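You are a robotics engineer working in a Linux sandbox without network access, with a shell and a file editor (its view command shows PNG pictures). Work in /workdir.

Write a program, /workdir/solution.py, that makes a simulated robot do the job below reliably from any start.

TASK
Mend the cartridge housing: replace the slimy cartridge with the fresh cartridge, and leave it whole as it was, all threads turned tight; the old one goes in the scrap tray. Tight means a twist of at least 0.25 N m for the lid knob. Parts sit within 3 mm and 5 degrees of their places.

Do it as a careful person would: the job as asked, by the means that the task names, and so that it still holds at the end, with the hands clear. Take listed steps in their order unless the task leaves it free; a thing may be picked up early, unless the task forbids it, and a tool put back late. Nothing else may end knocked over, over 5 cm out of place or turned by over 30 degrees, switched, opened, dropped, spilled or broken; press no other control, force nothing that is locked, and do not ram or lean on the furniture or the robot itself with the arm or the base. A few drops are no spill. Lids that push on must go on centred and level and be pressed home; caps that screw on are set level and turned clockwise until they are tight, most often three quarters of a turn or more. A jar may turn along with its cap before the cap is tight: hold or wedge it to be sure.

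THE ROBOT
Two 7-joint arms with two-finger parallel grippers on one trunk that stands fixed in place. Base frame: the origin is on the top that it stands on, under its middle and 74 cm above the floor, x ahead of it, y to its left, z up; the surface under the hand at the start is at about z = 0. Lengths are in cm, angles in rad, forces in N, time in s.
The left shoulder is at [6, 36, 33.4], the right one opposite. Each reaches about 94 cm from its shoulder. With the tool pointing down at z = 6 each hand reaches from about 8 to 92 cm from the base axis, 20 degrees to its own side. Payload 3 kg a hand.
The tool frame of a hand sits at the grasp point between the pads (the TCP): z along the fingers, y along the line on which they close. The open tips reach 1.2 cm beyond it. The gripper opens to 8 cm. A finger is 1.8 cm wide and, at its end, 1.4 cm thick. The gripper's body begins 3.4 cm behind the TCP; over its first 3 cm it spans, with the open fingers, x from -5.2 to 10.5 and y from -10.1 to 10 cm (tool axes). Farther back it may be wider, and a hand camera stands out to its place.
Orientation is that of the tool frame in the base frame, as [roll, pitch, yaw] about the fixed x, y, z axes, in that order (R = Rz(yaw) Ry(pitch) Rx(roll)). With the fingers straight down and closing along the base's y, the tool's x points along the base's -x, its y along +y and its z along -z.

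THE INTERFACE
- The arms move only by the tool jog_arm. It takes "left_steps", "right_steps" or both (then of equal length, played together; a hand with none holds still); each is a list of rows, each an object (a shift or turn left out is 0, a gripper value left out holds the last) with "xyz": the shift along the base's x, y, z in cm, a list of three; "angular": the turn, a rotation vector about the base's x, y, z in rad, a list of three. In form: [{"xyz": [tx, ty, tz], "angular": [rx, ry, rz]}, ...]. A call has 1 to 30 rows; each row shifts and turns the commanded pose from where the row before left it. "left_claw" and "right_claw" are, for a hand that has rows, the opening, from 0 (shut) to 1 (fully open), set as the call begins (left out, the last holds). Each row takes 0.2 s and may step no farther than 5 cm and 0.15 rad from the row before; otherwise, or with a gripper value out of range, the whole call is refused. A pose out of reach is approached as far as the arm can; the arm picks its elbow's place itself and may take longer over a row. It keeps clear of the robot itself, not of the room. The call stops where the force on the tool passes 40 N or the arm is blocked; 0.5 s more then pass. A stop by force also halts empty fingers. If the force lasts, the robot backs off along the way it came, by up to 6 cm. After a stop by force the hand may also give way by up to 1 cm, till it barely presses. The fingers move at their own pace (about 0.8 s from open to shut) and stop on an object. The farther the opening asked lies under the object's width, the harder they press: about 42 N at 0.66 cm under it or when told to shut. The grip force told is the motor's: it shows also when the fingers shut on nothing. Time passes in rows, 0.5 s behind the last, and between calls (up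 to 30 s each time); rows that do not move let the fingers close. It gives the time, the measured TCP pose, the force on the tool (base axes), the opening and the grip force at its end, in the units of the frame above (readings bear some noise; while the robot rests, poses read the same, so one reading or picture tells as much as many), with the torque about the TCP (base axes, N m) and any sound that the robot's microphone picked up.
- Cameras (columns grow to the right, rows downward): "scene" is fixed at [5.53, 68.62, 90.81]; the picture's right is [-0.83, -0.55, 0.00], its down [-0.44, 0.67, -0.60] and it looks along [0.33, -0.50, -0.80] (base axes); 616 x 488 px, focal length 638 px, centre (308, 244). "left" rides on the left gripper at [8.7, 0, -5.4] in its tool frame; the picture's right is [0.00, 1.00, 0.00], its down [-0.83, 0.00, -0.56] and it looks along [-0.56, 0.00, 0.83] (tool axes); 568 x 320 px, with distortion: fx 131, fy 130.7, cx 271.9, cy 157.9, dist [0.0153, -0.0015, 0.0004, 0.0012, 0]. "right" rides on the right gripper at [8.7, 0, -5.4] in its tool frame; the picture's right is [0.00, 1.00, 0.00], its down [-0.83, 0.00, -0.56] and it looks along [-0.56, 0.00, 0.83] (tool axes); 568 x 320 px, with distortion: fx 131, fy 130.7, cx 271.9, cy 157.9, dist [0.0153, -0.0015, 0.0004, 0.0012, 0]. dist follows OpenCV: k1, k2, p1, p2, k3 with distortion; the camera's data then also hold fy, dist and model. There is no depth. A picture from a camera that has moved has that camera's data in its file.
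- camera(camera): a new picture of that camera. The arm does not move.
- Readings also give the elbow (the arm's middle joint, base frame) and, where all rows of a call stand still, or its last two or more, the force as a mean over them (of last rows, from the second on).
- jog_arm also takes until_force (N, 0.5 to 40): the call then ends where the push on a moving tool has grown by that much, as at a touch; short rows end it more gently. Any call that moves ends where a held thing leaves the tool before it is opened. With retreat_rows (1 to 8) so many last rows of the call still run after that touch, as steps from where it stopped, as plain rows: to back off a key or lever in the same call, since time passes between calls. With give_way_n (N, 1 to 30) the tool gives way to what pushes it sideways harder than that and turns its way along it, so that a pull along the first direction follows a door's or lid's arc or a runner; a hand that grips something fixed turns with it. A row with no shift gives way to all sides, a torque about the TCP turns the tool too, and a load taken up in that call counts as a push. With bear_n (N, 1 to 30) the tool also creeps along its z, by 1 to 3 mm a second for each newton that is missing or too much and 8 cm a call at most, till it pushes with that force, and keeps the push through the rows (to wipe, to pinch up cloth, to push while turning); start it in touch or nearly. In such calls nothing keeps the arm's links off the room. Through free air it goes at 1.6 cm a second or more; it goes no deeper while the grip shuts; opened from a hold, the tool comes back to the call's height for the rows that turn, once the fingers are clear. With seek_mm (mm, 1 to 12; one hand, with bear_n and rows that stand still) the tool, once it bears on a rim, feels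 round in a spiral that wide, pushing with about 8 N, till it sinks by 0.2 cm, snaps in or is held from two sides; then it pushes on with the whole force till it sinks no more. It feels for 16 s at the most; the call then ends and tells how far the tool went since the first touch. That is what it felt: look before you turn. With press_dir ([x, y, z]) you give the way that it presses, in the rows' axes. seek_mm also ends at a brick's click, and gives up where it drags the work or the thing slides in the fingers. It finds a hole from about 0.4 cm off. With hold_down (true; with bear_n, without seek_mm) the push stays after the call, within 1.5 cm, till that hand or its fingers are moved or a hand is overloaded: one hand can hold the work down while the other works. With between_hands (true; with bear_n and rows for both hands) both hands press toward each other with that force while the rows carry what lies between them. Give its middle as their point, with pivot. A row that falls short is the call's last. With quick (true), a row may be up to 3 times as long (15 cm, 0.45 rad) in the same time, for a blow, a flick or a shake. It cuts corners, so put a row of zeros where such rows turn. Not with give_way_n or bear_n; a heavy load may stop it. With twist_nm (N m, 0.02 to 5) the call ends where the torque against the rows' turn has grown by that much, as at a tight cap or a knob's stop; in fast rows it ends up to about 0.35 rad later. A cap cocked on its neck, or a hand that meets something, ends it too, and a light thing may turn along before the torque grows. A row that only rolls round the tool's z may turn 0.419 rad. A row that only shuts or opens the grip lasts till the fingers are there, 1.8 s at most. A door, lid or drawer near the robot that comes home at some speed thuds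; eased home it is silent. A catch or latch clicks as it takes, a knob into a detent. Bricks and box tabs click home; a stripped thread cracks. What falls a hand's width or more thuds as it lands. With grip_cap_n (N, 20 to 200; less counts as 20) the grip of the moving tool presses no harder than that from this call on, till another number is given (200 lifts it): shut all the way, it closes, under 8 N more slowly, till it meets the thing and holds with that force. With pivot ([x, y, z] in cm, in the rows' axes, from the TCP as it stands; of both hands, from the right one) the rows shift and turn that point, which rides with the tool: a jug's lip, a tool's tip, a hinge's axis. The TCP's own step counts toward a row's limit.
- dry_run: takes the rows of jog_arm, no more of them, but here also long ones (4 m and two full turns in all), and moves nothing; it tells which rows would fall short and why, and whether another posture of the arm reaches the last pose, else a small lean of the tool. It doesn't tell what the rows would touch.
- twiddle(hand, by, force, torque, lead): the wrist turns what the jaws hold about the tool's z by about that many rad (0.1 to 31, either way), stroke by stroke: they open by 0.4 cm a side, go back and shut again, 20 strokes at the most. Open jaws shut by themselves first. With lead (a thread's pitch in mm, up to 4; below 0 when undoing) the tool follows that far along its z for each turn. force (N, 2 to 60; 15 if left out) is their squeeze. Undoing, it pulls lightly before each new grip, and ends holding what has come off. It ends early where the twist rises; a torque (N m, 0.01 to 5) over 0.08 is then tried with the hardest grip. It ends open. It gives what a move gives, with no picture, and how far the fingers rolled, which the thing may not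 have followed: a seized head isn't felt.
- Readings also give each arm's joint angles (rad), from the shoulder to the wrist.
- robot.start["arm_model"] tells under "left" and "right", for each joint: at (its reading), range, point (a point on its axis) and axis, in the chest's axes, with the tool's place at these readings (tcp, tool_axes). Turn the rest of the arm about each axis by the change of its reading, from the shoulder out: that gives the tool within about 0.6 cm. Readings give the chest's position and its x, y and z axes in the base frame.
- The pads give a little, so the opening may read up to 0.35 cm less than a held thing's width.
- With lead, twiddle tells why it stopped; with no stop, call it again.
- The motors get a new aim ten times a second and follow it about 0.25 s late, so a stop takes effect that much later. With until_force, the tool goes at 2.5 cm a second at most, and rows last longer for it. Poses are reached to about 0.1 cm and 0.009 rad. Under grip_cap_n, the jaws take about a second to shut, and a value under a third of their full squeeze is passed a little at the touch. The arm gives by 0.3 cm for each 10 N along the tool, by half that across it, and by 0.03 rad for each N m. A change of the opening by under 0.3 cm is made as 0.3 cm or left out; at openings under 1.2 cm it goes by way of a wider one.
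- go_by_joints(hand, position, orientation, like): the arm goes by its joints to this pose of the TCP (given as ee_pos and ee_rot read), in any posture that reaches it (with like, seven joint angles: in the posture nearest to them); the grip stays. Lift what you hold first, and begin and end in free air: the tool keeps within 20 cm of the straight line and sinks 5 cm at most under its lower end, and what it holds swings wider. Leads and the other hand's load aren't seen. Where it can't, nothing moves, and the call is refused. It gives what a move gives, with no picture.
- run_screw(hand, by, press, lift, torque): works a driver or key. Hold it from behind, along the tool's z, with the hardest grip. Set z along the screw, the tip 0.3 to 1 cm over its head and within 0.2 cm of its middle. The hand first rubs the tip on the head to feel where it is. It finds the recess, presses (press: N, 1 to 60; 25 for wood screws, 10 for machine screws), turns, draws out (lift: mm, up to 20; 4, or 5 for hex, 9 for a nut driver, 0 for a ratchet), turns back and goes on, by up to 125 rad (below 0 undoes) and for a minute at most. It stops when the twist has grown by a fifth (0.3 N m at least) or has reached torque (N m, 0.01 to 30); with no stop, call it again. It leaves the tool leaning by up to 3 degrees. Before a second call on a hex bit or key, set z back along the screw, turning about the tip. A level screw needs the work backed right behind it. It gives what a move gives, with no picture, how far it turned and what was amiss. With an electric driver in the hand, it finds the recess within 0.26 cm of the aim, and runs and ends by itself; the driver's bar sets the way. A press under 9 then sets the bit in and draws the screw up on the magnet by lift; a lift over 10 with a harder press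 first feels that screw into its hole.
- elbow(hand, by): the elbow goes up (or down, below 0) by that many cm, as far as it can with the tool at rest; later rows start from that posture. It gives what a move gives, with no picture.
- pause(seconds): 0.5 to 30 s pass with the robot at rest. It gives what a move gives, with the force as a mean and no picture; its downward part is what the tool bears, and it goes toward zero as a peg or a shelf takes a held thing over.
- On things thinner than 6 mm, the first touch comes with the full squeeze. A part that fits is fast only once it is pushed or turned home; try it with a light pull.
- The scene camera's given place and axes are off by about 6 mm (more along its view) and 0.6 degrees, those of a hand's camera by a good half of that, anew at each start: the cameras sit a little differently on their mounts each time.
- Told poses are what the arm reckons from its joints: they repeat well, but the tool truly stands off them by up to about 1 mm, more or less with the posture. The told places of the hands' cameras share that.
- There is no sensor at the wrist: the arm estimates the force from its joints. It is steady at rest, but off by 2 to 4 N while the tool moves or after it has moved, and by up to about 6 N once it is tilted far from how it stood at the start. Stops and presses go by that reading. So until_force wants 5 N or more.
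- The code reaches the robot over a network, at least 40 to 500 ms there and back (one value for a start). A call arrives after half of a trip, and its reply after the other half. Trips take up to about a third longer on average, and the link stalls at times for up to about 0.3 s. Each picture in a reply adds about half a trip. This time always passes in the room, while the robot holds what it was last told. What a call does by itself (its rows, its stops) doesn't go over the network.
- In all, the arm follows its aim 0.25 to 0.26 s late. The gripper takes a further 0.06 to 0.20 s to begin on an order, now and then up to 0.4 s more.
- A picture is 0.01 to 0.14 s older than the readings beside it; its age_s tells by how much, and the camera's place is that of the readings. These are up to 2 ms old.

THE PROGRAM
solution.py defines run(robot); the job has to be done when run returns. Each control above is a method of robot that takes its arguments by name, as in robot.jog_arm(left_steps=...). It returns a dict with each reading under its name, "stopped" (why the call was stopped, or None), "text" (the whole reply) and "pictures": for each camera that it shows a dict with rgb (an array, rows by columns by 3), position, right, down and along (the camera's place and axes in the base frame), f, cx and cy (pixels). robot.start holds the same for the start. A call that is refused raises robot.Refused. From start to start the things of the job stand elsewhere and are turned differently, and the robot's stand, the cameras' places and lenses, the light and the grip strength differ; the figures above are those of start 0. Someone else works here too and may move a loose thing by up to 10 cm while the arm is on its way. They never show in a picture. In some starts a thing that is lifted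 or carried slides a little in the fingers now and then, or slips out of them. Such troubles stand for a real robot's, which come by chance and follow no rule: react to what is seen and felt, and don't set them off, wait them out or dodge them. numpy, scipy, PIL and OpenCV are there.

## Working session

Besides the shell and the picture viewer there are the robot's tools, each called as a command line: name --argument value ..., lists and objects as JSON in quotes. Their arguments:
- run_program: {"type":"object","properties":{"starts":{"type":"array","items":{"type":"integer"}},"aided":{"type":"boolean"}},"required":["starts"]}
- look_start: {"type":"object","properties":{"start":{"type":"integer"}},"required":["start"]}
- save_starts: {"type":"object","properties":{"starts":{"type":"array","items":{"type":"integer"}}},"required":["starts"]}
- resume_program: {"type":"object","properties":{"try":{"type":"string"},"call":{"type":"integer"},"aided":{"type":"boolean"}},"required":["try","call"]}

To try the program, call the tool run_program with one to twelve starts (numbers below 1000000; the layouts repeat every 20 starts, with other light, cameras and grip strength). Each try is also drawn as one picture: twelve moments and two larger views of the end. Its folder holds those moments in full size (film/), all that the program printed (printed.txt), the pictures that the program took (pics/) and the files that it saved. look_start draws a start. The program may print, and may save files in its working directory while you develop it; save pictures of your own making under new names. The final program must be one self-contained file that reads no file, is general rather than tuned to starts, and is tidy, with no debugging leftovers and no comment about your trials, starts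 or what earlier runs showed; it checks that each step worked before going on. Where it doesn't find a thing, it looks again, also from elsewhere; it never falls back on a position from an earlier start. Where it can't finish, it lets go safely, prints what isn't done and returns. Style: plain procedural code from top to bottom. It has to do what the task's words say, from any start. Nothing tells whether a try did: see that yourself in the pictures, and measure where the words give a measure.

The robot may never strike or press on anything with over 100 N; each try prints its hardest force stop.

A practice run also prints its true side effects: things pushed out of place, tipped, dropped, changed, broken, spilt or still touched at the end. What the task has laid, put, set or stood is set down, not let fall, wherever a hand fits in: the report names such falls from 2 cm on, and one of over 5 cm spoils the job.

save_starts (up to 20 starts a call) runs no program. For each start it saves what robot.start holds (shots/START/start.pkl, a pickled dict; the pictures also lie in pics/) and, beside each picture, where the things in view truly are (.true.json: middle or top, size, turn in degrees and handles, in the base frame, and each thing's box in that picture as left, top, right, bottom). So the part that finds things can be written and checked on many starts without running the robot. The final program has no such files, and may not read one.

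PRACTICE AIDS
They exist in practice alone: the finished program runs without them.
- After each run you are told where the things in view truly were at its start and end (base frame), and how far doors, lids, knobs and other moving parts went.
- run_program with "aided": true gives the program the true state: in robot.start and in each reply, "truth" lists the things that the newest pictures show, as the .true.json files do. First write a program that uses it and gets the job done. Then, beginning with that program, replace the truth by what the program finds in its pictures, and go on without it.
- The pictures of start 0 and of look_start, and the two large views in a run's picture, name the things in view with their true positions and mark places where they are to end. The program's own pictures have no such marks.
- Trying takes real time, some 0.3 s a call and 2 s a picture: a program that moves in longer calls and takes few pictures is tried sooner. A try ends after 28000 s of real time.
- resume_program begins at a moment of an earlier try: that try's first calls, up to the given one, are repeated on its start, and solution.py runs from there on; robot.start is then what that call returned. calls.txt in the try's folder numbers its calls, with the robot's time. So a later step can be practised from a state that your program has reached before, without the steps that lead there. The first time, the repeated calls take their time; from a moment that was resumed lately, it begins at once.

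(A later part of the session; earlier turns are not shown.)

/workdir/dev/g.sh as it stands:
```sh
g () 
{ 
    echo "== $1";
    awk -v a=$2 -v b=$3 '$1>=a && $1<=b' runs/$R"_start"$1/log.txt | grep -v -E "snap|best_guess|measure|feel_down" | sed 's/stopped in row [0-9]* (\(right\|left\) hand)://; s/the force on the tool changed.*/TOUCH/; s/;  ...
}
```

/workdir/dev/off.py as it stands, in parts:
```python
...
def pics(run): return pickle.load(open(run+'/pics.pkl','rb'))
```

View /workdir/pics/m.png

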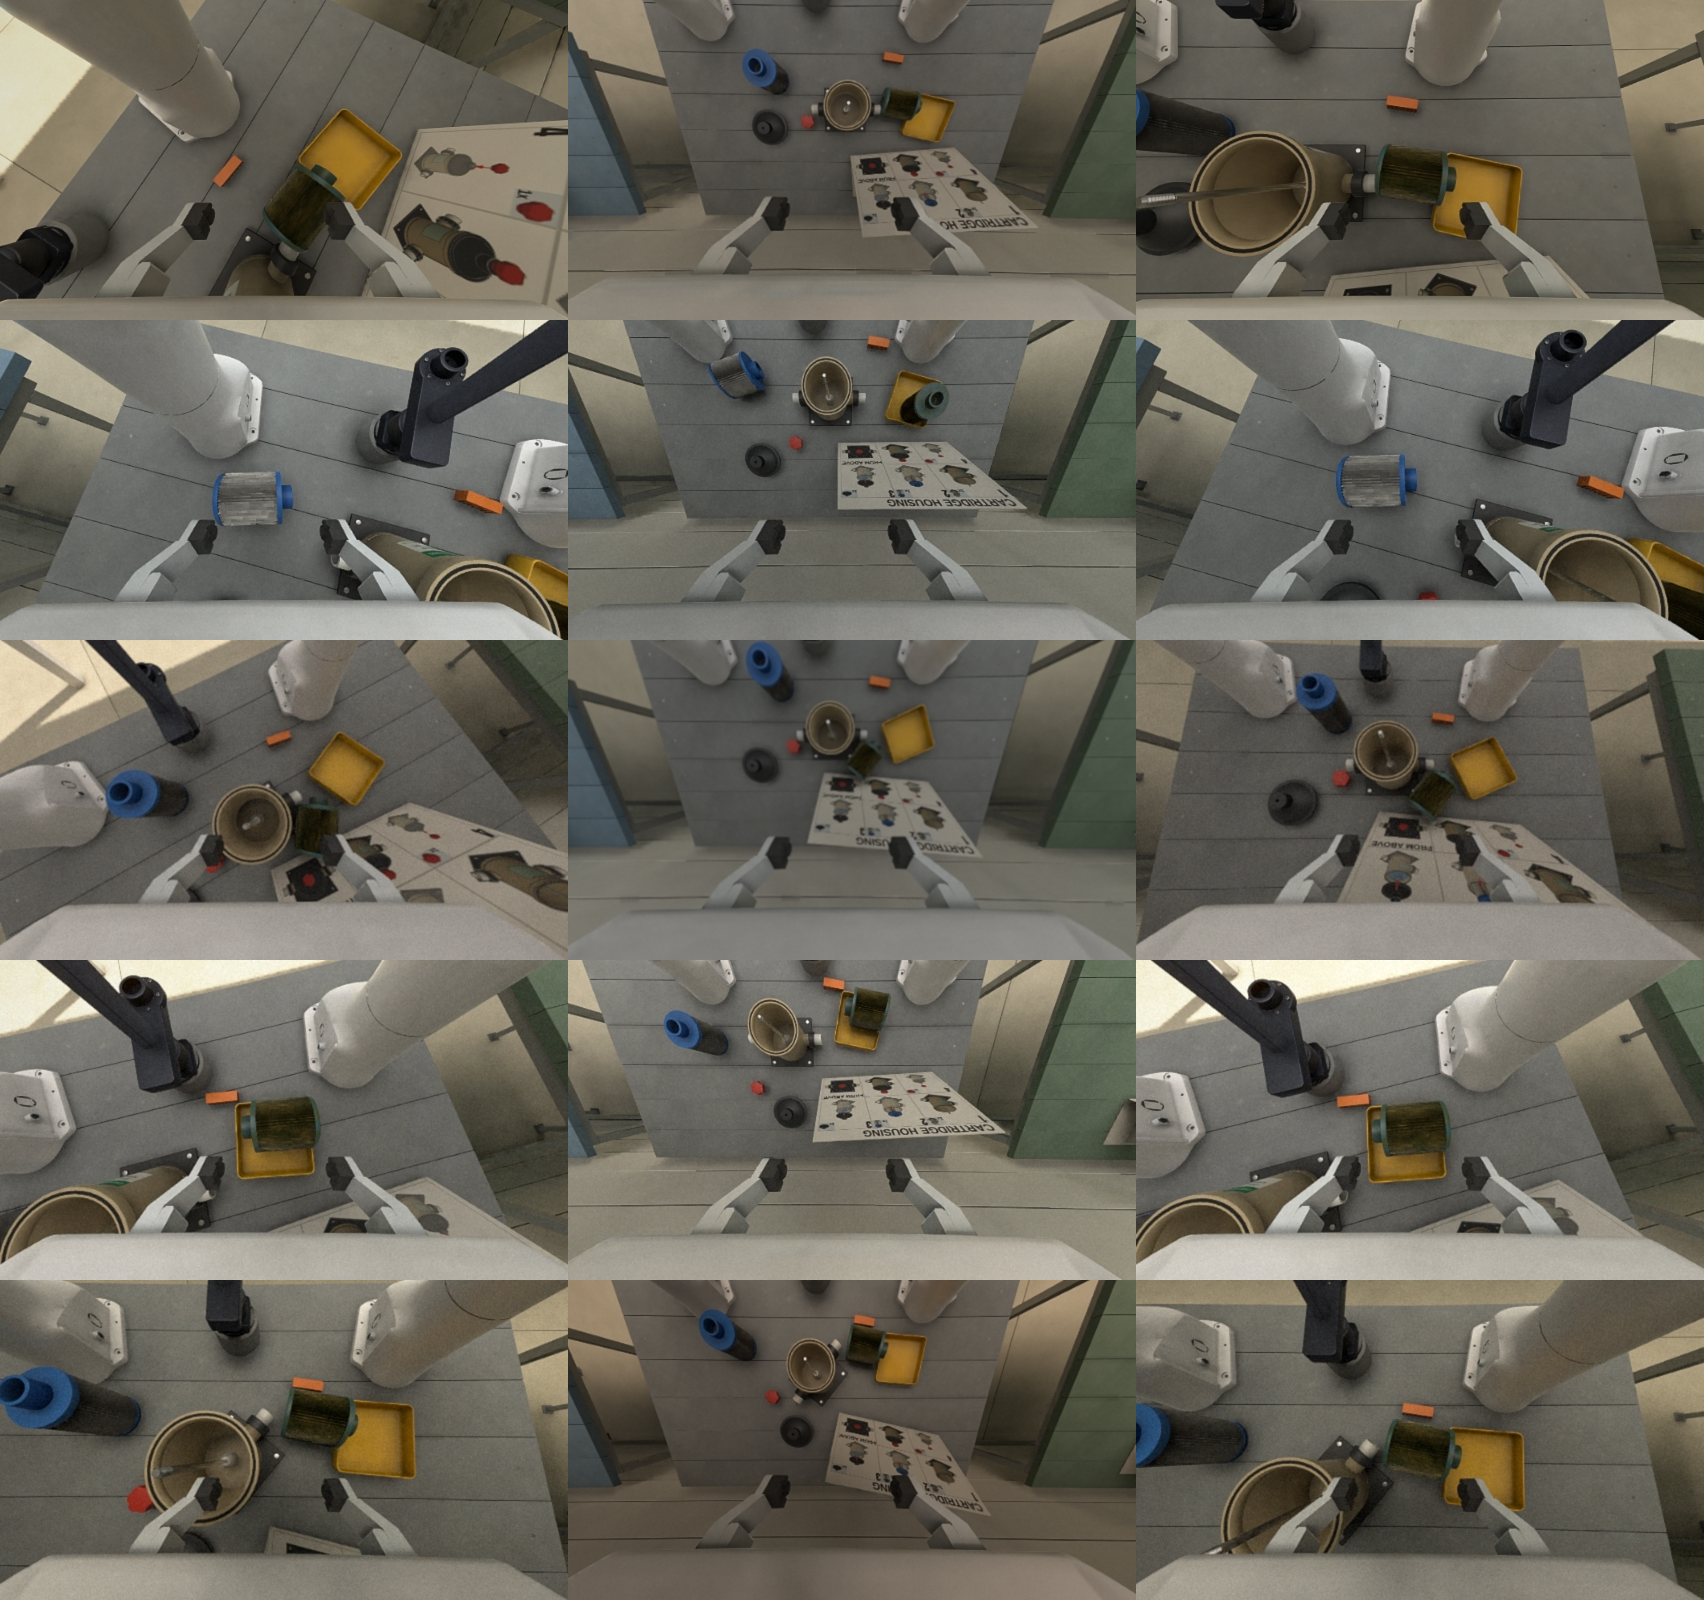

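```bash
cd /workdir && . dev/g.sh; R=025; g 15 20 260 | cut -c1-220; python - <<'EOF'
import sys; sys.path.insert(0,'dev'); from off import *
for run in sorted(glob.glob('runs/02[35]_start*')):
    out=[]
    for p in pics(run):
        for x in p['truth'] or []:
            if x['name']=='housing tank':
                v=(x['centre'][0],x['centre'][1],x['yaw'])
                if not out or abs(out[-1][1][2]-v[2])>1 or abs(out[-1][1][0]-v[0])+abs(out[-1][1][1]-v[1])>0.35: out.append((p['tag'],v))
    print(run,out)
EOF
```

```text
== 15
  23.6   calibrate -> None [-0.34, 0.04, 0.02]
  23.6   best_way  right  None 2.09 -> (([28.37, 2.31, 26.18],2.09,0.72),([28.44, 2.53, 26.22],2.09,0.71),([28.44, 2.53, 26.22],2.09,0.71)) 
  25.5  find -> True where [29.95, -0.1, 18.5] err [-0.05, -0.1, 0.0] tilt 0
  25.5  free_spot right knob -> [37.25, -17.5, 0.0] 
  25.5  > shift  right knob [37.25, -17.5, 0.0]
  25.5   > pick  right knob [0.0, 0.0, 1.0]
  25.5    > surround  right knob [0.0, 0.0, 1.0]
  25.5     best_way  right  knob 0.98 -> (([28.46, 2.53, 26.25],2.09,0.72),([29.95, -0.1, 24.3],0.52,0.00),([29.95, -0.1, 20.5],0.52,0.00),([29.95, -0.1, 42.5],0.52,0.00)) 
  34.1    surround -> True at ([29.97, -0.09, 20.5],0.53,0.00) j56 [0.126, 0.688] gap 7.2 F [0.1, 0.7, 0.2]  
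 176.1    turn_knob  right -1 -> it has come off its thread and is still held at ([29.96, -0.11, 21.22],4.25,-0.00) j56 [0.044, 0.703] gap 4.37 F [-0.1, 0.3, -1.2] it has come off its thread and is still held 
 177.4   pick -> True at ([29.96, -0.11, 21.21],4.25,-0.00) j56 [0.044, 0.702] gap 4.37 F [-0.1, 0.3, -1.1]  
 182.5  shift -> False 
 182.5  > find  knob None
 182.5   best_way  right  None 4.25 -> (([31.94, -5.02, 28.51],4.25,0.00),([29.37, -3.48, 26.22],2.62,0.71),([29.37, -3.48, 26.22],2.62,0.71)) 
 187.5    ELBOW {'hand': 'right', 'by': 30} [-11.37, -29.11, 60.21] ([29.39, -3.46, 26.31],2.62,0.71)
 189.2   best_way  right  None 2.62 -> (([29.43, -3.47, 26.33],2.62,0.71),([27.39, 1.22, 26.22],2.62,0.71),([27.39, 1.22, 26.22],2.62,0.71)) 
 191.3  find -> True where [29.96, -0.08, 18.99] err [-0.04, -0.08, -0.01] tilt 0
 191.3  free_spot right knob -> [37.25, -17.5, 0.0] 
 191.3  > shift  right knob [37.25, -17.5, 0.0]
 191.3   > pick  right knob [0.0, 0.0, 1.0]
 191.3    > surround  right knob [0.0, 0.0, 1.0]
 191.3     best_way  right  knob 0.98 -> (([27.37, 1.22, 26.23],2.62,0.72),([29.96, -0.08, 24.79],1.12,0.00),([29.96, -0.08, 20.99],1.12,0.00),([29.96, -0.08, 42.99],1.12,0.00)) 
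 200.0    surround -> True at ([29.98, -0.06, 20.97],1.12,-0.01) j56 [0.126, 0.693] gap 7.2 F [0.8, -0.1, 0.5]  
 219.6    turn_knob  right -1 -> it has come off its thread and is still held at ([29.77, -0.21, 21.19],4.33,-0.01) j56 [0.033, 0.712] gap 4.37 F [-0.2, -0.5, -1.4] it has come off its thread and is still held 
 221.0   pick -> True at ([29.77, -0.21, 21.19],4.33,-0.01) j56 [0.033, 0.712] gap 4.37 F [-0.3, -0.6, -1.2]  
 221.0   > set_down  right knob [37.25, -17.5, 0.0] 0.01
 221.0    best_way  right  knob 4.33 -> (([29.77, -0.21, 23.5],4.33,-0.01),([37.25, -17.5, 23.5],1.97,-0.01),([37.25, -17.5, 2.0],1.97,-0.01)) 
 238.6      move  right (([37.25, -17.5, 1.0],1.97,-0.01)) 0.25 -> False at ([37.29, -17.49, 1.73],1.97,-0.01) j56 [-0.246, 0.026] gap 4.37 F [-1.3, 0.6, 0.2]  TOUCH
 239.7      move  right (([37.25, -17.5, 1.0],1.97,-0.01)) 0.25 -> False at ([37.29, -17.47, 1.74],1.97,-0.01) j56 [-0.239, 0.042] gap 4.37 F [-1.6, 0.4, 0.4]  TOUCH
 239.7    lower  right ([37.25, -17.5, 2.0],1.97,-0.01) -> -0.26 at ([37.29, -17.47, 1.74],1.97,-0.01) j56 [-0.239, 0.042] gap 4.37 F [-1.6, 0.4, 0.4]  TOUCH
 239.7   set_down -> True at ([37.29, -17.47, 1.74],1.97,-0.01) j56 [-0.239, 0.042] gap 4.37 F [-1.6, 0.4, 0.4]  TOUCH
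 243.1  shift -> True 
 243.1  > find  knob None
 243.1   best_way  right  None 1.97 -> (([37.23, -17.49, 21.5],1.97,-0.01),([40.18, -16.72, 21.5],0.26,0.71),([40.18, -16.72, 10.02],0.26,0.71)) 
 254.4  find -> True where [37.24, -17.55, 0.0] err [-0.06, -0.15, 0.0] tilt 0
 254.4 set_aside -> None 
 254.4 > set_aside  lid
 254.4  > find  lid None
 254.4   best_way  right  None 0.26 -> (([40.16, -16.74, 22.7],0.26,0.71),([32.88, 0.68, 26.22],0.26,0.71),([32.88, 0.68, 26.22],0.26,0.71)) 
 257.9  find -> True where [29.7, -0.34, 12.7] err [-0.0, -0.14, 0.0] tilt 0
 257.9  free_spot right lid -> [50.75, -9.75, 0.0] 
 257.9  > shift  right lid [50.75, -9.75, 0.0]
 257.9   > pick  right lid [0.0, 0.0, 1.0]
 257.9    > surround  right lid [0.0, 0.0, 1.0]
 257.9     best_way  right  lid 0.98 -> (([32.88, 0.68, 26.26],0.26,0.71),([29.7, -0.34, 22.7],1.05,0.00),([29.7, -0.34, 17.6],1.05,0.00),([29.7, -0.34, 39.6],1.05,0.00)) 
runs/023_start0 [('t10', (35.0, 10.0, -90.0))]
runs/023_start1 [('t10', (35.0, 0.0, -90.0))]
runs/023_start10 [('t17', (25.0, -5.0, -90.0))]
runs/023_start12 [('t20', (30.0, -5.0, -90.0))]
runs/023_start14 [('t16', (30.0, -5.0, -90.0)), ('t590', (30.0, -5.1, -92.0))]
runs/023_start18 [('t18', (25.0, -5.0, -90.0))]
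runs/023_start19 [('t17', (25.0, 0.0, -90.0))]
runs/023_start4 [('t10', (30.0, 5.0, -90.0))]
runs/023_start5 [('t17', (25.0, -10.0, -90.0))]
runs/023_start6 [('t15', (25.0, 5.0, -90.0))]
runs/023_start8 [('t11', (30.0, 5.0, -90.0))]
runs/023_start9 [('t18', (25.0, -10.0, -90.0))]
runs/025_start0 [('t10', (35.0, 10.0, -90.0))]
runs/025_start1 [('t10', (35.0, 0.0, -90.0))]
runs/025_start11 [('t19', (25.0, 0.0, -90.0))]
runs/025_start13 [('t10', (35.0, 5.0, -90.0))]
runs/025_start15 [('t16', (30.0, 0.0, -90.0)), ('t254', (29.7, -0.2, -40.0))]
runs/025_start16 [('t17', (20.0, 0.0, -90.0))]
runs/025_start2 [('t11', (35.0, 0.0, -90.0))]
runs/025_start3 [('t16', (25.0, 5.0, -90.0))]
runs/025_start4 [('t10', (30.0, 5.0, -90.0))]
runs/025_start5 [('t19', (25.0, -10.0, -90.0))]
runs/025_start7 [('t15', (35.0, -5.0, -90.0))]
runs/025_start9 [('t20', (25.0, -10.0, -90.0))]
```

```bash
cd /workdir; wc -l dev/main.py; sed -n 1,430p dev/main.py
```

```text
868 dev/main.py
"""Swap the cartridge of the housing.

Knob and lid are set aside, the slimy cartridge goes into the tray and the fresh one
into the tank, then the lid is seated and the knob turned tight. Lengths are in cm.
A hand's pose is (place, yaw, lean): the hand leans back towards the heading of its yaw.
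"""
import cv2
import numpy as np
from scipy.optimize import minimize
from scipy.spatial.transform import Rotation

SHOULDER = {'left': np.array([6.0, 36.0]), 'right': np.array([6.0, -36.0])}
PARK = {'left': np.array([28.0, 62.0, 45.0]), 'right': np.array([28.0, -62.0, 45.0])}
MIDDLE_YAW = {'left': -0.8, 'right': 0.8}  # middle of the wrist's range, from the arm's bearing
CAMERA_IN_TOOL = np.array([8.7, 0.0, -5.4])
SHOULDER_HEIGHT, UPPER_ARM, LOWER_ARM = 33.4, 32.7, 39.3
LEAN = 0.715  # the camera looks down, and the palm clears the tank's rod
FAR_LIMIT = 72.0  # the hands stay in front of the wall
ROD_TOP = 19.7
TRAY_FLOOR = 0.4
THREAD = 0.5  # the knob's travel on its rod
UP = np.array([0.0, 0.0, 1.0])
STILL = {'xyz': [0.0, 0.0, 0.0]}

# Heights count from a part's foot. seat: the foot's height in the housing. edge: radius and height
# of the rim that is measured. face: height of the coloured top, and a ring on it and one around it.
# leans: those of a hand on the upright part. swing: the hand's least and greatest lean on a fallen one.
# shape: the profile, as radii and heights. rests: the tilts in degrees at which it can come to rest.
CARTRIDGE = dict(radius=4.8, height=12.5, seat=2.0, edge=(4.76, 10.5), face=(10.5, 2.6, 4.4, 5.3, 6.5),
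                 grip=12.15, leans=(LEAN,), swing=(-0.6, 0.97), rests=(0, 90),
                 shape=((4.75, 0), (4.75, 10.5), (2.15, 10.5), (2.15, 12.5)))
PARTS = {
    'knob': dict(radius=2.6, height=2.8, seat=18.5, edge=(2.36, 2.8), face=(2.5, 0.0, 2.1, 3.0, 4.5),
                 grip=2.0, leans=(0.0, 0.8, -0.45), swing=(-0.45, 0.8), rests=(48, 90, 180),
                 shape=((1.4, 0), (1.4, 1.2), (2.3, 1.2), (2.3, 2.7))),
    'lid': dict(radius=6.8, height=5.8, seat=12.7, edge=(2.08, 5.8), face=(2.0, 3.2, 6.0, 7.6, 9.2),
                grip=4.9, leans=(0.0, 0.45), swing=(-0.6, 0.97), rests=(0, 136, 180),
                shape=((5.5, 0), (5.5, 0.8), (6.8, 0.8), (6.8, 1.35), (5.8, 1.35), (2.15, 3.6), (2.15, 5.8))),
    'old cartridge': CARTRIDGE,
    'fresh cartridge': CARTRIDGE,
    'tank': dict(radius=7.2, height=13.5, seat=0.0, edge=(6.03, 13.5), face=(13.5, 5.0, 6.7, 7.5, 9.0)),
    'tray': dict(radius=10.5, height=3.0, seat=0.0, face=(3.0, 6.0, 7.8, 11.0, 13.0)),
}
# Ranges of (red - green) / sum, (green - blue) / sum and brightness, all against the bare table.
COLOURS = {
    'knob': ((0.15, -0.06, 0.2), (1.0, 0.06, 2.0)),
    'lid': ((-0.03, -0.04, 0.0), (0.03, 0.03, 0.64)),
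    'old cartridge': ((-0.15, -0.05, 0.3), (-0.02, 0.07, 1.3)),
    'fresh cartridge': ((-0.3, -0.4, 0.3), (-0.035, -0.075, 2.0)),
    'tank': ((0.005, 0.022, 0.2), (0.06, 0.125, 1.5)),
    'tray': ((0.035, 0.115, 0.4), (0.15, 0.4, 2.0)),
    'dark': ((-0.15, -0.15, 0.0), (0.1, 0.2, 0.6)),
    'table': ((-0.02, -0.02, 0.62), (0.016, 0.018, 1.35)),
}
# The mix of red, green and blue that falls most from a part's top to what lies beyond its edge.
CONTRAST = {'knob': (1, -1, 0), 'lid': (1, 1, 1), 'old cartridge': (-1, 1, 0),
            'fresh cartridge': (-1, 0, 1), 'tank': (1, 1, 1)}

CELL = 0.25
GRID = np.stack(np.meshgrid(np.arange(0.0, 76.0, CELL), np.arange(-66.0, 66.0, CELL), indexing='ij'), -1)
TURN = np.arange(72) * np.pi / 36
HAND = np.array(
    [(0, y, z) for y, z in ((-4.5, 1), (4.5, 1), (-7, -2), (7, -2))]
    + [(x, y, z) for x, z in ((-3, -3.4), (3, -3.4), (-4, -6.5), (4, -6.5)) for y in (-10, -6, -2, 2, 6, 10)]
    + [(x, y, z) for x in (-5.2, 7, 10.5) for y in (-3, 3) for z in (-4.2, -8)]
    + [(6.5 * np.cos(a), 6.5 * np.sin(a), z) for a in TURN[::9] for z in (-12, -17, -22, -28)])
FOREARM = np.array([(x, y, -5.5) for x in (0, -10, -20) for y in (-8, 0, 8)])  # its underside, from the wrist

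readings = {}  # the robot's newest readings
where = {}  # the place of each thing's foot
mounted = []  # the parts in the housing, from the bottom up
lobe = {}  # the heading of one of the knob's six lobes
camera_shift = {}  # each hand camera's error, in its tool frame
room = {}  # the table's clutter
barred = []  # poses that a hand did not get to


class Stuck(Exception):
    pass


# Geometry

def at(xy, z):
    return np.array([xy[0], xy[1], z], float)


def apart(a, b):
    return np.linalg.norm(np.asarray(a)[..., :2] - np.asarray(b)[..., :2], axis=-1)


def heading(yaw):
    return np.array([np.cos(yaw), np.sin(yaw), 0.0])


def bearing(hand, place):
    return np.arctan2(place[1] - SHOULDER[hand][1], place[0] - SHOULDER[hand][0])


def attitude(yaw, lean):
    return Rotation.from_euler('ZY', [yaw, lean + np.pi])


def plane(z):
    return np.dstack([GRID, np.full(GRID.shape[:2], z)])


def circles(middle, radii):
    return middle + np.multiply.outer(radii, np.stack([np.cos(TURN), np.sin(TURN), 0 * TURN], -1))


def off_line(points, a, b):
    """The level distance of points from the stretch between a and b."""
    span = b[:2] - a[:2]
    share = np.clip((points[..., :2] - a[:2]) @ span / (span @ span + 1e-9), 0, 1)
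    return apart(points, a[:2] + share[..., None] * span)


def obstacles(but=None):
    """Everything on the table as upright cylinders: rows of x, y, radius, top."""
    rows = [(*foot[:2], PARTS[kind]['radius'], foot[2] + PARTS[kind]['height'])
            for kind, foot in where.items() if kind != but]
    if 'tank' in where:
        rows += [(*where['tank'][:2], 0.6, ROD_TOP), (*where['tank'][:2], 11.5, 6.0)]
    if 'clutter' not in room:
        return np.array([(35.0, 0.0, 100.0, 30.0)])
    tops = room['clutter'][::8, ::8]
    return np.vstack([rows, np.column_stack([GRID[::8, ::8][tops > 0], np.ones((tops > 0).sum()), tops[tops > 0]])])


def tallest(a, b, reach, but=None):
    """The top of the tallest thing within reach of the stretch between a and b."""
    things = obstacles(but)
    return things[off_line(things, a, b) < things[:, 2] + reach, 3].max(initial=0.0)


def arm(hand, target):
    """The elbow at its highest, the wrist and the forearm's attitude for a pose of the hand."""
    shoulder, back = at(SHOULDER[hand], SHOULDER_HEIGHT), attitude(*target[1:]).apply(-UP)
    wrist = flange = target[0] + 20.7 * back
    for _ in range(3):
        reach, way = np.linalg.norm(wrist - shoulder), bearing(hand, wrist)
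        rise = np.arcsin((wrist - shoulder)[2] / reach)
        rise += np.arccos(np.clip((UPPER_ARM ** 2 + reach ** 2 - LOWER_ARM ** 2) / (2 * UPPER_ARM * reach), -1, 1))
        elbow = shoulder + UPPER_ARM * (heading(way) * np.cos(rise) + UP * np.sin(rise))
        forearm = Rotation.from_euler('ZY', [way, np.arctan2((elbow - wrist)[2], apart(elbow, wrist)) + 0.21])
        across = np.cross(back, np.cross(back, forearm.apply([1, 0, 0])))
        wrist = flange + 8.8 * across / np.linalg.norm(across)
    return elbow, wrist, forearm


def strain(hand, target):
    """Grows as the hand comes in line with the forearm, or its roll nears the end of its range."""
    place, yaw, lean = target
    bend = -arm(hand, target)[2].apply(UP) @ attitude(yaw, lean).apply(UP)
    return 25 * max(0.6 - bend, 0) + max(abs(yaw - bearing(hand, place) - MIDDLE_YAW[hand]) - 1.5, 0)


def crowding(hand, target, but):
    """How badly the arm at this pose crowds the things on the table and the wall."""
    _, wrist, forearm = arm(hand, target)
    points = np.vstack([target[0] + attitude(*target[1:]).apply(HAND), wrist + forearm.apply(FOREARM)])
    things = obstacles(but)
    beside = np.maximum(apart(points[:, None], things) - things[:, 2], 0)
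    gap = np.hypot(beside, np.maximum(points[:, None, 2] - things[:, 3], 0)).min(1)
    return (np.maximum(3.0 - gap, 0) ** 2).sum() / 4 + 10 * np.maximum(points[:, 0] - FAR_LIMIT, 0).sum()


def awkwardness(hand, places):
    """Grows where places on the table lie far from a hand's shoulder or behind the housing."""
    reach = apart(places, SHOULDER[hand]) + 0.01
    wrist = places[..., :2] + (SHOULDER[hand] - places[..., :2]) * (10 / reach)[..., None]
    return 0.2 * reach + 2 * np.maximum(reach - 68, 0) + 2 * np.maximum(18 - apart(wrist, where['tank']), 0)


def on_housing(foot):
    return apart(foot, where['tank']) < 3.0


def hand_for(place):
    return 'right' if on_housing(place) else min(SHOULDER, key=lambda hand: awkwardness(hand, place))


# Moving

def pose(hand):
    place = np.array(readings[hand + '_ee_pos'], float)
    axes = Rotation.from_euler('xyz', readings[hand + '_ee_rot']).as_matrix()
    yaw = np.arctan2(-axes[0, 1], axes[1, 1])
    lean = np.arctan2(-axes[:, 2] @ heading(yaw), -axes[2, 2])
    wound = bearing(hand, place) - readings[hand + '_joint angles'][6]
    return place, yaw + 2 * np.pi * np.round((wound - yaw) / (2 * np.pi)), lean


def rows_through(hand, way, step, turn):
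    """Rows that lead from the hand's pose through the poses of a way, with a halt at each."""
    place, yaw, lean = pose(hand)
    before = Rotation.from_euler('xyz', readings[hand + '_ee_rot'])
    rows = []
    for to_place, to_yaw, to_lean in way:
        count = int(max(np.linalg.norm(to_place - place) / step, np.hypot(to_yaw - yaw, to_lean - lean) / turn)) + 1
        for share in np.arange(1, count + 1) / count:
            after = attitude(yaw + share * (to_yaw - yaw), lean + share * (to_lean - lean))
            rows.append({'xyz': ((to_place - place) / count).tolist(),
                         'angular': (after * before.inv()).as_rotvec().tolist()})
            before = after
        rows.append(STILL)
        place, yaw, lean = to_place, to_yaw, to_lean
    return rows


def move(robot, hand, way, step=3.5, **options):
    """Go through the poses of a way. True if the hand got to the last."""
    rows = rows_through(hand, way, step, 0.11) + [STILL]
    for first in range(0, len(rows), 30):
        readings.update(robot.jog_arm(**{hand + '_steps': rows[first:first + 30]}, **options))
        if readings['stopped']:
            return False
    if readings[hand + '_elbow'][2] < arm(hand, pose(hand))[0][2] - 3.0:
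        readings.update(robot.elbow(hand=hand, by=30))
    place, yaw, lean = pose(hand)
    return np.linalg.norm(place - way[-1][0]) < 0.5 and np.hypot(yaw - way[-1][1], lean - way[-1][2]) < 0.06


def in_reach(robot, hand, way):
    rows = [row for row in rows_through(hand, way, 30.0, 0.6) if row is not STILL]
    return 'every row is in reach' in robot.dry_run(**{hand + '_steps': rows})['text']


def feel_down(robot, hand, target, step=1.0):
    """Sink to a pose, stopping at a touch. True if nothing was in the way."""
    for _ in range(4):
        before = pose(hand)[0][2]
        if move(robot, hand, [target], step, until_force=8):
            return True
        if before - pose(hand)[0][2] < 0.3 or 'left the tool' in (readings['stopped'] or ''):
            break
    return False


def jaws(robot, hand, opening):
    readings.update(robot.jog_arm(**{hand + '_steps': [STILL] * 4, hand + '_claw': opening / 8.0}))


def holds(hand):
    return 3.3 < readings[hand + '_finger_gap'] < 5.4 and readings[hand + '_grip_force'] > 5


def raised(target, z):
    return at(target[0], max(target[0][2], z)), target[1], target[2]


def way_over(start, target):
    """The way of an empty hand up, across and to above the target."""
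    z = max(tallest(start[0], target[0], 13.0) + 3.0, 17.0)
    return [raised(start, z), raised(target, z)]


def yaws(hand, place, first=0.0, step=np.pi / 12):
    """The yaws first + n * step that the wrist allows at a place."""
    every = first + step * np.arange(-60, 61)
    return every[np.abs(every - bearing(hand, place) - MIDDLE_YAW[hand]) < 2.6]


def best_way(robot, hand, targets, way_to, but, liked_yaw):
    """The way to that of the targets which leaves most room and is in reach, or None."""
    def cost(target):
        place, yaw, lean = target
        failures = sum(np.linalg.norm(place - bad[0]) < 2.0 and np.hypot(yaw - bad[1], lean - bad[2]) < 0.4
                       for bad in barred)
        return (crowding(hand, target, but) + strain(hand, target) + 20 * failures
                + 0.5 * abs(yaw - liked_yaw) + 2 * abs(lean) + 0.2 * place[2])

    for target in sorted(targets, key=cost)[:30]:
        way = way_to(target)
        if in_reach(robot, hand, way):
            return way
    return None


def park(robot, hand):
    if np.linalg.norm(pose(hand)[0] - PARK[hand]) < 2.0:
        return
    target = (PARK[hand], 0.0, 0.0)
    if not move(robot, hand, way_over(pose(hand), target), **{hand + '_claw': 1.0}):
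        move(robot, hand, [raised(pose(hand), 40.0)])
        readings.update(robot.go_by_joints(hand=hand, position=PARK[hand].tolist(), orientation=[np.pi, 0.0, np.pi],
                                           like=robot.start[hand + '_joint angles']))
    if np.linalg.norm(pose(hand)[0] - PARK[hand]) > 5.0:
        raise Stuck('the %s hand cannot get out of the way' % hand)


def other(hand):
    return 'left' if hand == 'right' else 'right'


def go(robot, hand, targets, liked_yaw=None):
    """Take the empty hand to the best of some poses, the other hand parked."""
    park(robot, other(hand))
    for _ in range(3):
        start = pose(hand)
        way = best_way(robot, hand, targets, lambda target: way_over(start, target) + [target], None,
                       start[1] if liked_yaw is None else liked_yaw)
        if way and move(robot, hand, way[:-1], **{hand + '_claw': 1.0}):
            if way[-1][0][2] < pose(hand)[0][2] - 0.3:
                feel_down(robot, hand, way[-1])
            return
        park(robot, hand)
    raise Stuck('a place to look from is out of reach')


# Reading pictures

def project(picture, points):
    rays = points - picture['position']
    depth = np.maximum(rays @ picture['along'], 1e-3)
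    x, y = rays @ picture['right'] / depth, rays @ picture['down'] / depth
    k1, k2, p1, p2, k3 = picture['dist']
    r2 = np.minimum(x * x + y * y, 9.0)
    gain = 1 + r2 * (k1 + r2 * (k2 + r2 * k3))
    u = picture['f'] * (x * gain + 2 * p1 * x * y + p2 * (r2 + 2 * x * x)) + picture['cx']
    v = picture['fy'] * (y * gain + p1 * (r2 + 2 * y * y) + 2 * p2 * x * y) + picture['cy']
    return u.astype(np.float32), v.astype(np.float32)


def sample(picture, image, points):
    """The values of an image, laid over the picture, at points in the room."""
    return cv2.remap(image.astype(np.float32), *project(picture, points), cv2.INTER_LINEAR, borderValue=0)


def snap(robot, hand):
    """A picture from a hand, with its colours measured against the table's."""
    picture = dict(robot.camera(camera=hand)['pictures'][hand])
    tool = Rotation.from_euler('xyz', readings[hand + '_ee_rot'])
    picture['position'] = picture['position'] + tool.apply(camera_shift.get(hand, np.zeros(3)))
    rgb = picture['rgb'].astype(np.float32)
    v, u = np.indices(rgb.shape[:2]) - np.array([picture['cy'], picture['cx']])[:, None, None]
    picture['open'] = (v < 22) | ((v < 85) & (np.abs(u) < 40))  # not behind the gripper
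    table = plane(0.0)[40:240:4, 84:444:4]
    colours = sample(picture, rgb, table)[sample(picture, picture['open'], table) > 0.99] + 0.1
    brightness = colours.mean(1, keepdims=True)
    rgb /= np.median(colours / brightness, axis=0) * np.median(brightness)
    red, green, blue = cv2.split(cv2.GaussianBlur(rgb, (0, 0), 1.0))
    total = red + green + blue + 0.05
    picture['rgb'] = rgb
    picture['hue'] = np.dstack([(red - green) / total, (green - blue) / total, total / 3])
    return picture


def coloured(picture, kind):
    low, high = COLOURS[kind]
    return ((picture['hue'] > low) & (picture['hue'] < high)).all(-1) & picture['open']


def disc(outer, inner=0.0):
    steps = np.arange(-int(outer / CELL), int(outer / CELL) + 1) * CELL
    radius = np.hypot(*np.meshgrid(steps, steps))
    return ((radius >= inner) & (radius <= outer)).astype(np.uint8)


def ring_mean(values, inner, outer):
    ring = disc(outer, inner).astype(np.float32)
    return cv2.filter2D(values, -1, ring / ring.sum(), borderType=cv2.BORDER_CONSTANT)


def likeness(picture, kind, foot_z):
    """For each cell of the table, how much the picture looks like that thing being there."""
    height, *rings = PARTS[kind]['face']
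    colour = sample(picture, coloured(picture, kind), plane(foot_z + height))
    standing = ring_mean(colour, *rings[:2]) - ring_mean(colour, *rings[2:])
    if PARTS[kind] is not CARTRIDGE or foot_z > 0:
        return standing
    # On its side, a cartridge shows a dark middle between its coloured ends.
    ends, dark = (sample(picture, coloured(picture, name), plane(CARTRIDGE['radius'])) for name in (kind, 'dark'))
    body = np.maximum(ends, dark)
    lying = np.minimum(ring_mean(body, 0.0, 4.5) - ring_mean(body, 8.5, 10.0), 6 * ring_mean(ends, 4.0, 7.5))
    return np.maximum(standing, 0.7 * lying)


def sighting(pictures, kind, foot_z, allowed=True):
    """The score and the place of the best match of a thing among the allowed cells."""
    score = np.mean([likeness(picture, kind, foot_z) for picture in pictures], axis=0) * allowed
    best = np.unravel_index(np.argmax(score), score.shape)
    return score[best], at(GRID[best], foot_z)


def outline(picture, kind, foot):
    """Fit a part's round edge, seen from above: its foot and a lobe's heading, or None."""
    radius, height = PARTS[kind]['edge']
    middle = foot + [0, 0, height]
    radii = radius + np.arange(-0.7, 0.71, 0.04)
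    terms = np.stack([1 + 0 * TURN, np.cos(TURN), np.sin(TURN), np.cos(6 * TURN), np.sin(6 * TURN)], 1)
    image = picture['rgb'] @ np.array(CONTRAST[kind], np.float32)
    for _ in range(5):
        values = cv2.GaussianBlur(sample(picture, image, circles(middle, radii)), (0, 0), 0.7, sigmaY=1.5)
        fall = np.maximum(values[:-1] - values[1:], 0)
        steep = (fall / (fall.max(0) + 1e-9)) ** 4 + 1e-9
        edge = (radii[1:] - 0.02) @ steep / steep.sum(0)
        trust = np.ones(len(TURN))
        for _ in range(6):
            fit = np.linalg.lstsq(terms * trust[:, None], edge * trust, rcond=None)[0]
            miss = edge - terms @ fit
            trust = 1 / np.hypot(1, miss / 0.05)
        middle = middle + [fit[1], fit[2], 0]
    if np.mean(np.abs(miss) < 0.12) < 0.66:
        return None
    middle = picture['position'] + (middle - picture['position']) * radius / fit[0]
    return middle - [0, 0, height], np.arctan2(fit[4], fit[3]) / 6


def resting(kind, place, toward, tilt):
    """The foot and the axis of a part that leans towards a heading, its middle over a place on a surface."""
    up = heading(toward) * np.sin(tilt) + [0, 0, np.cos(tilt)]
    foot = place - up * PARTS[kind]['height'] / 2
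    foot[2] = place[2] + max(radius * abs(np.sin(tilt)) - height * up[2] for radius, height in PARTS[kind]['shape'])
    return foot, up


def silhouette(picture, kind, foot, up):
    upright = np.array([circles([0, 0, height], radius)[::3] for radius, height in PARTS[kind]['shape']])
    turn = Rotation.from_euler('ZY', [np.arctan2(up[1], up[0]), np.arccos(up[2])]).as_matrix()
    rings = (np.stack(project(picture, foot + upright @ turn.T), -1) * 16).astype(np.int32)
    mask = np.zeros(picture['open'].shape, np.uint8)
    for pair in zip(rings, rings[1:]):
        cv2.fillConvexPoly(mask, cv2.convexHull(np.vstack(pair)), 1, shift=4)
    return mask


def lie_of(pictures, kind, place):
    """Match a part's silhouette to some pictures: its foot, its axis and the share that matches."""
```

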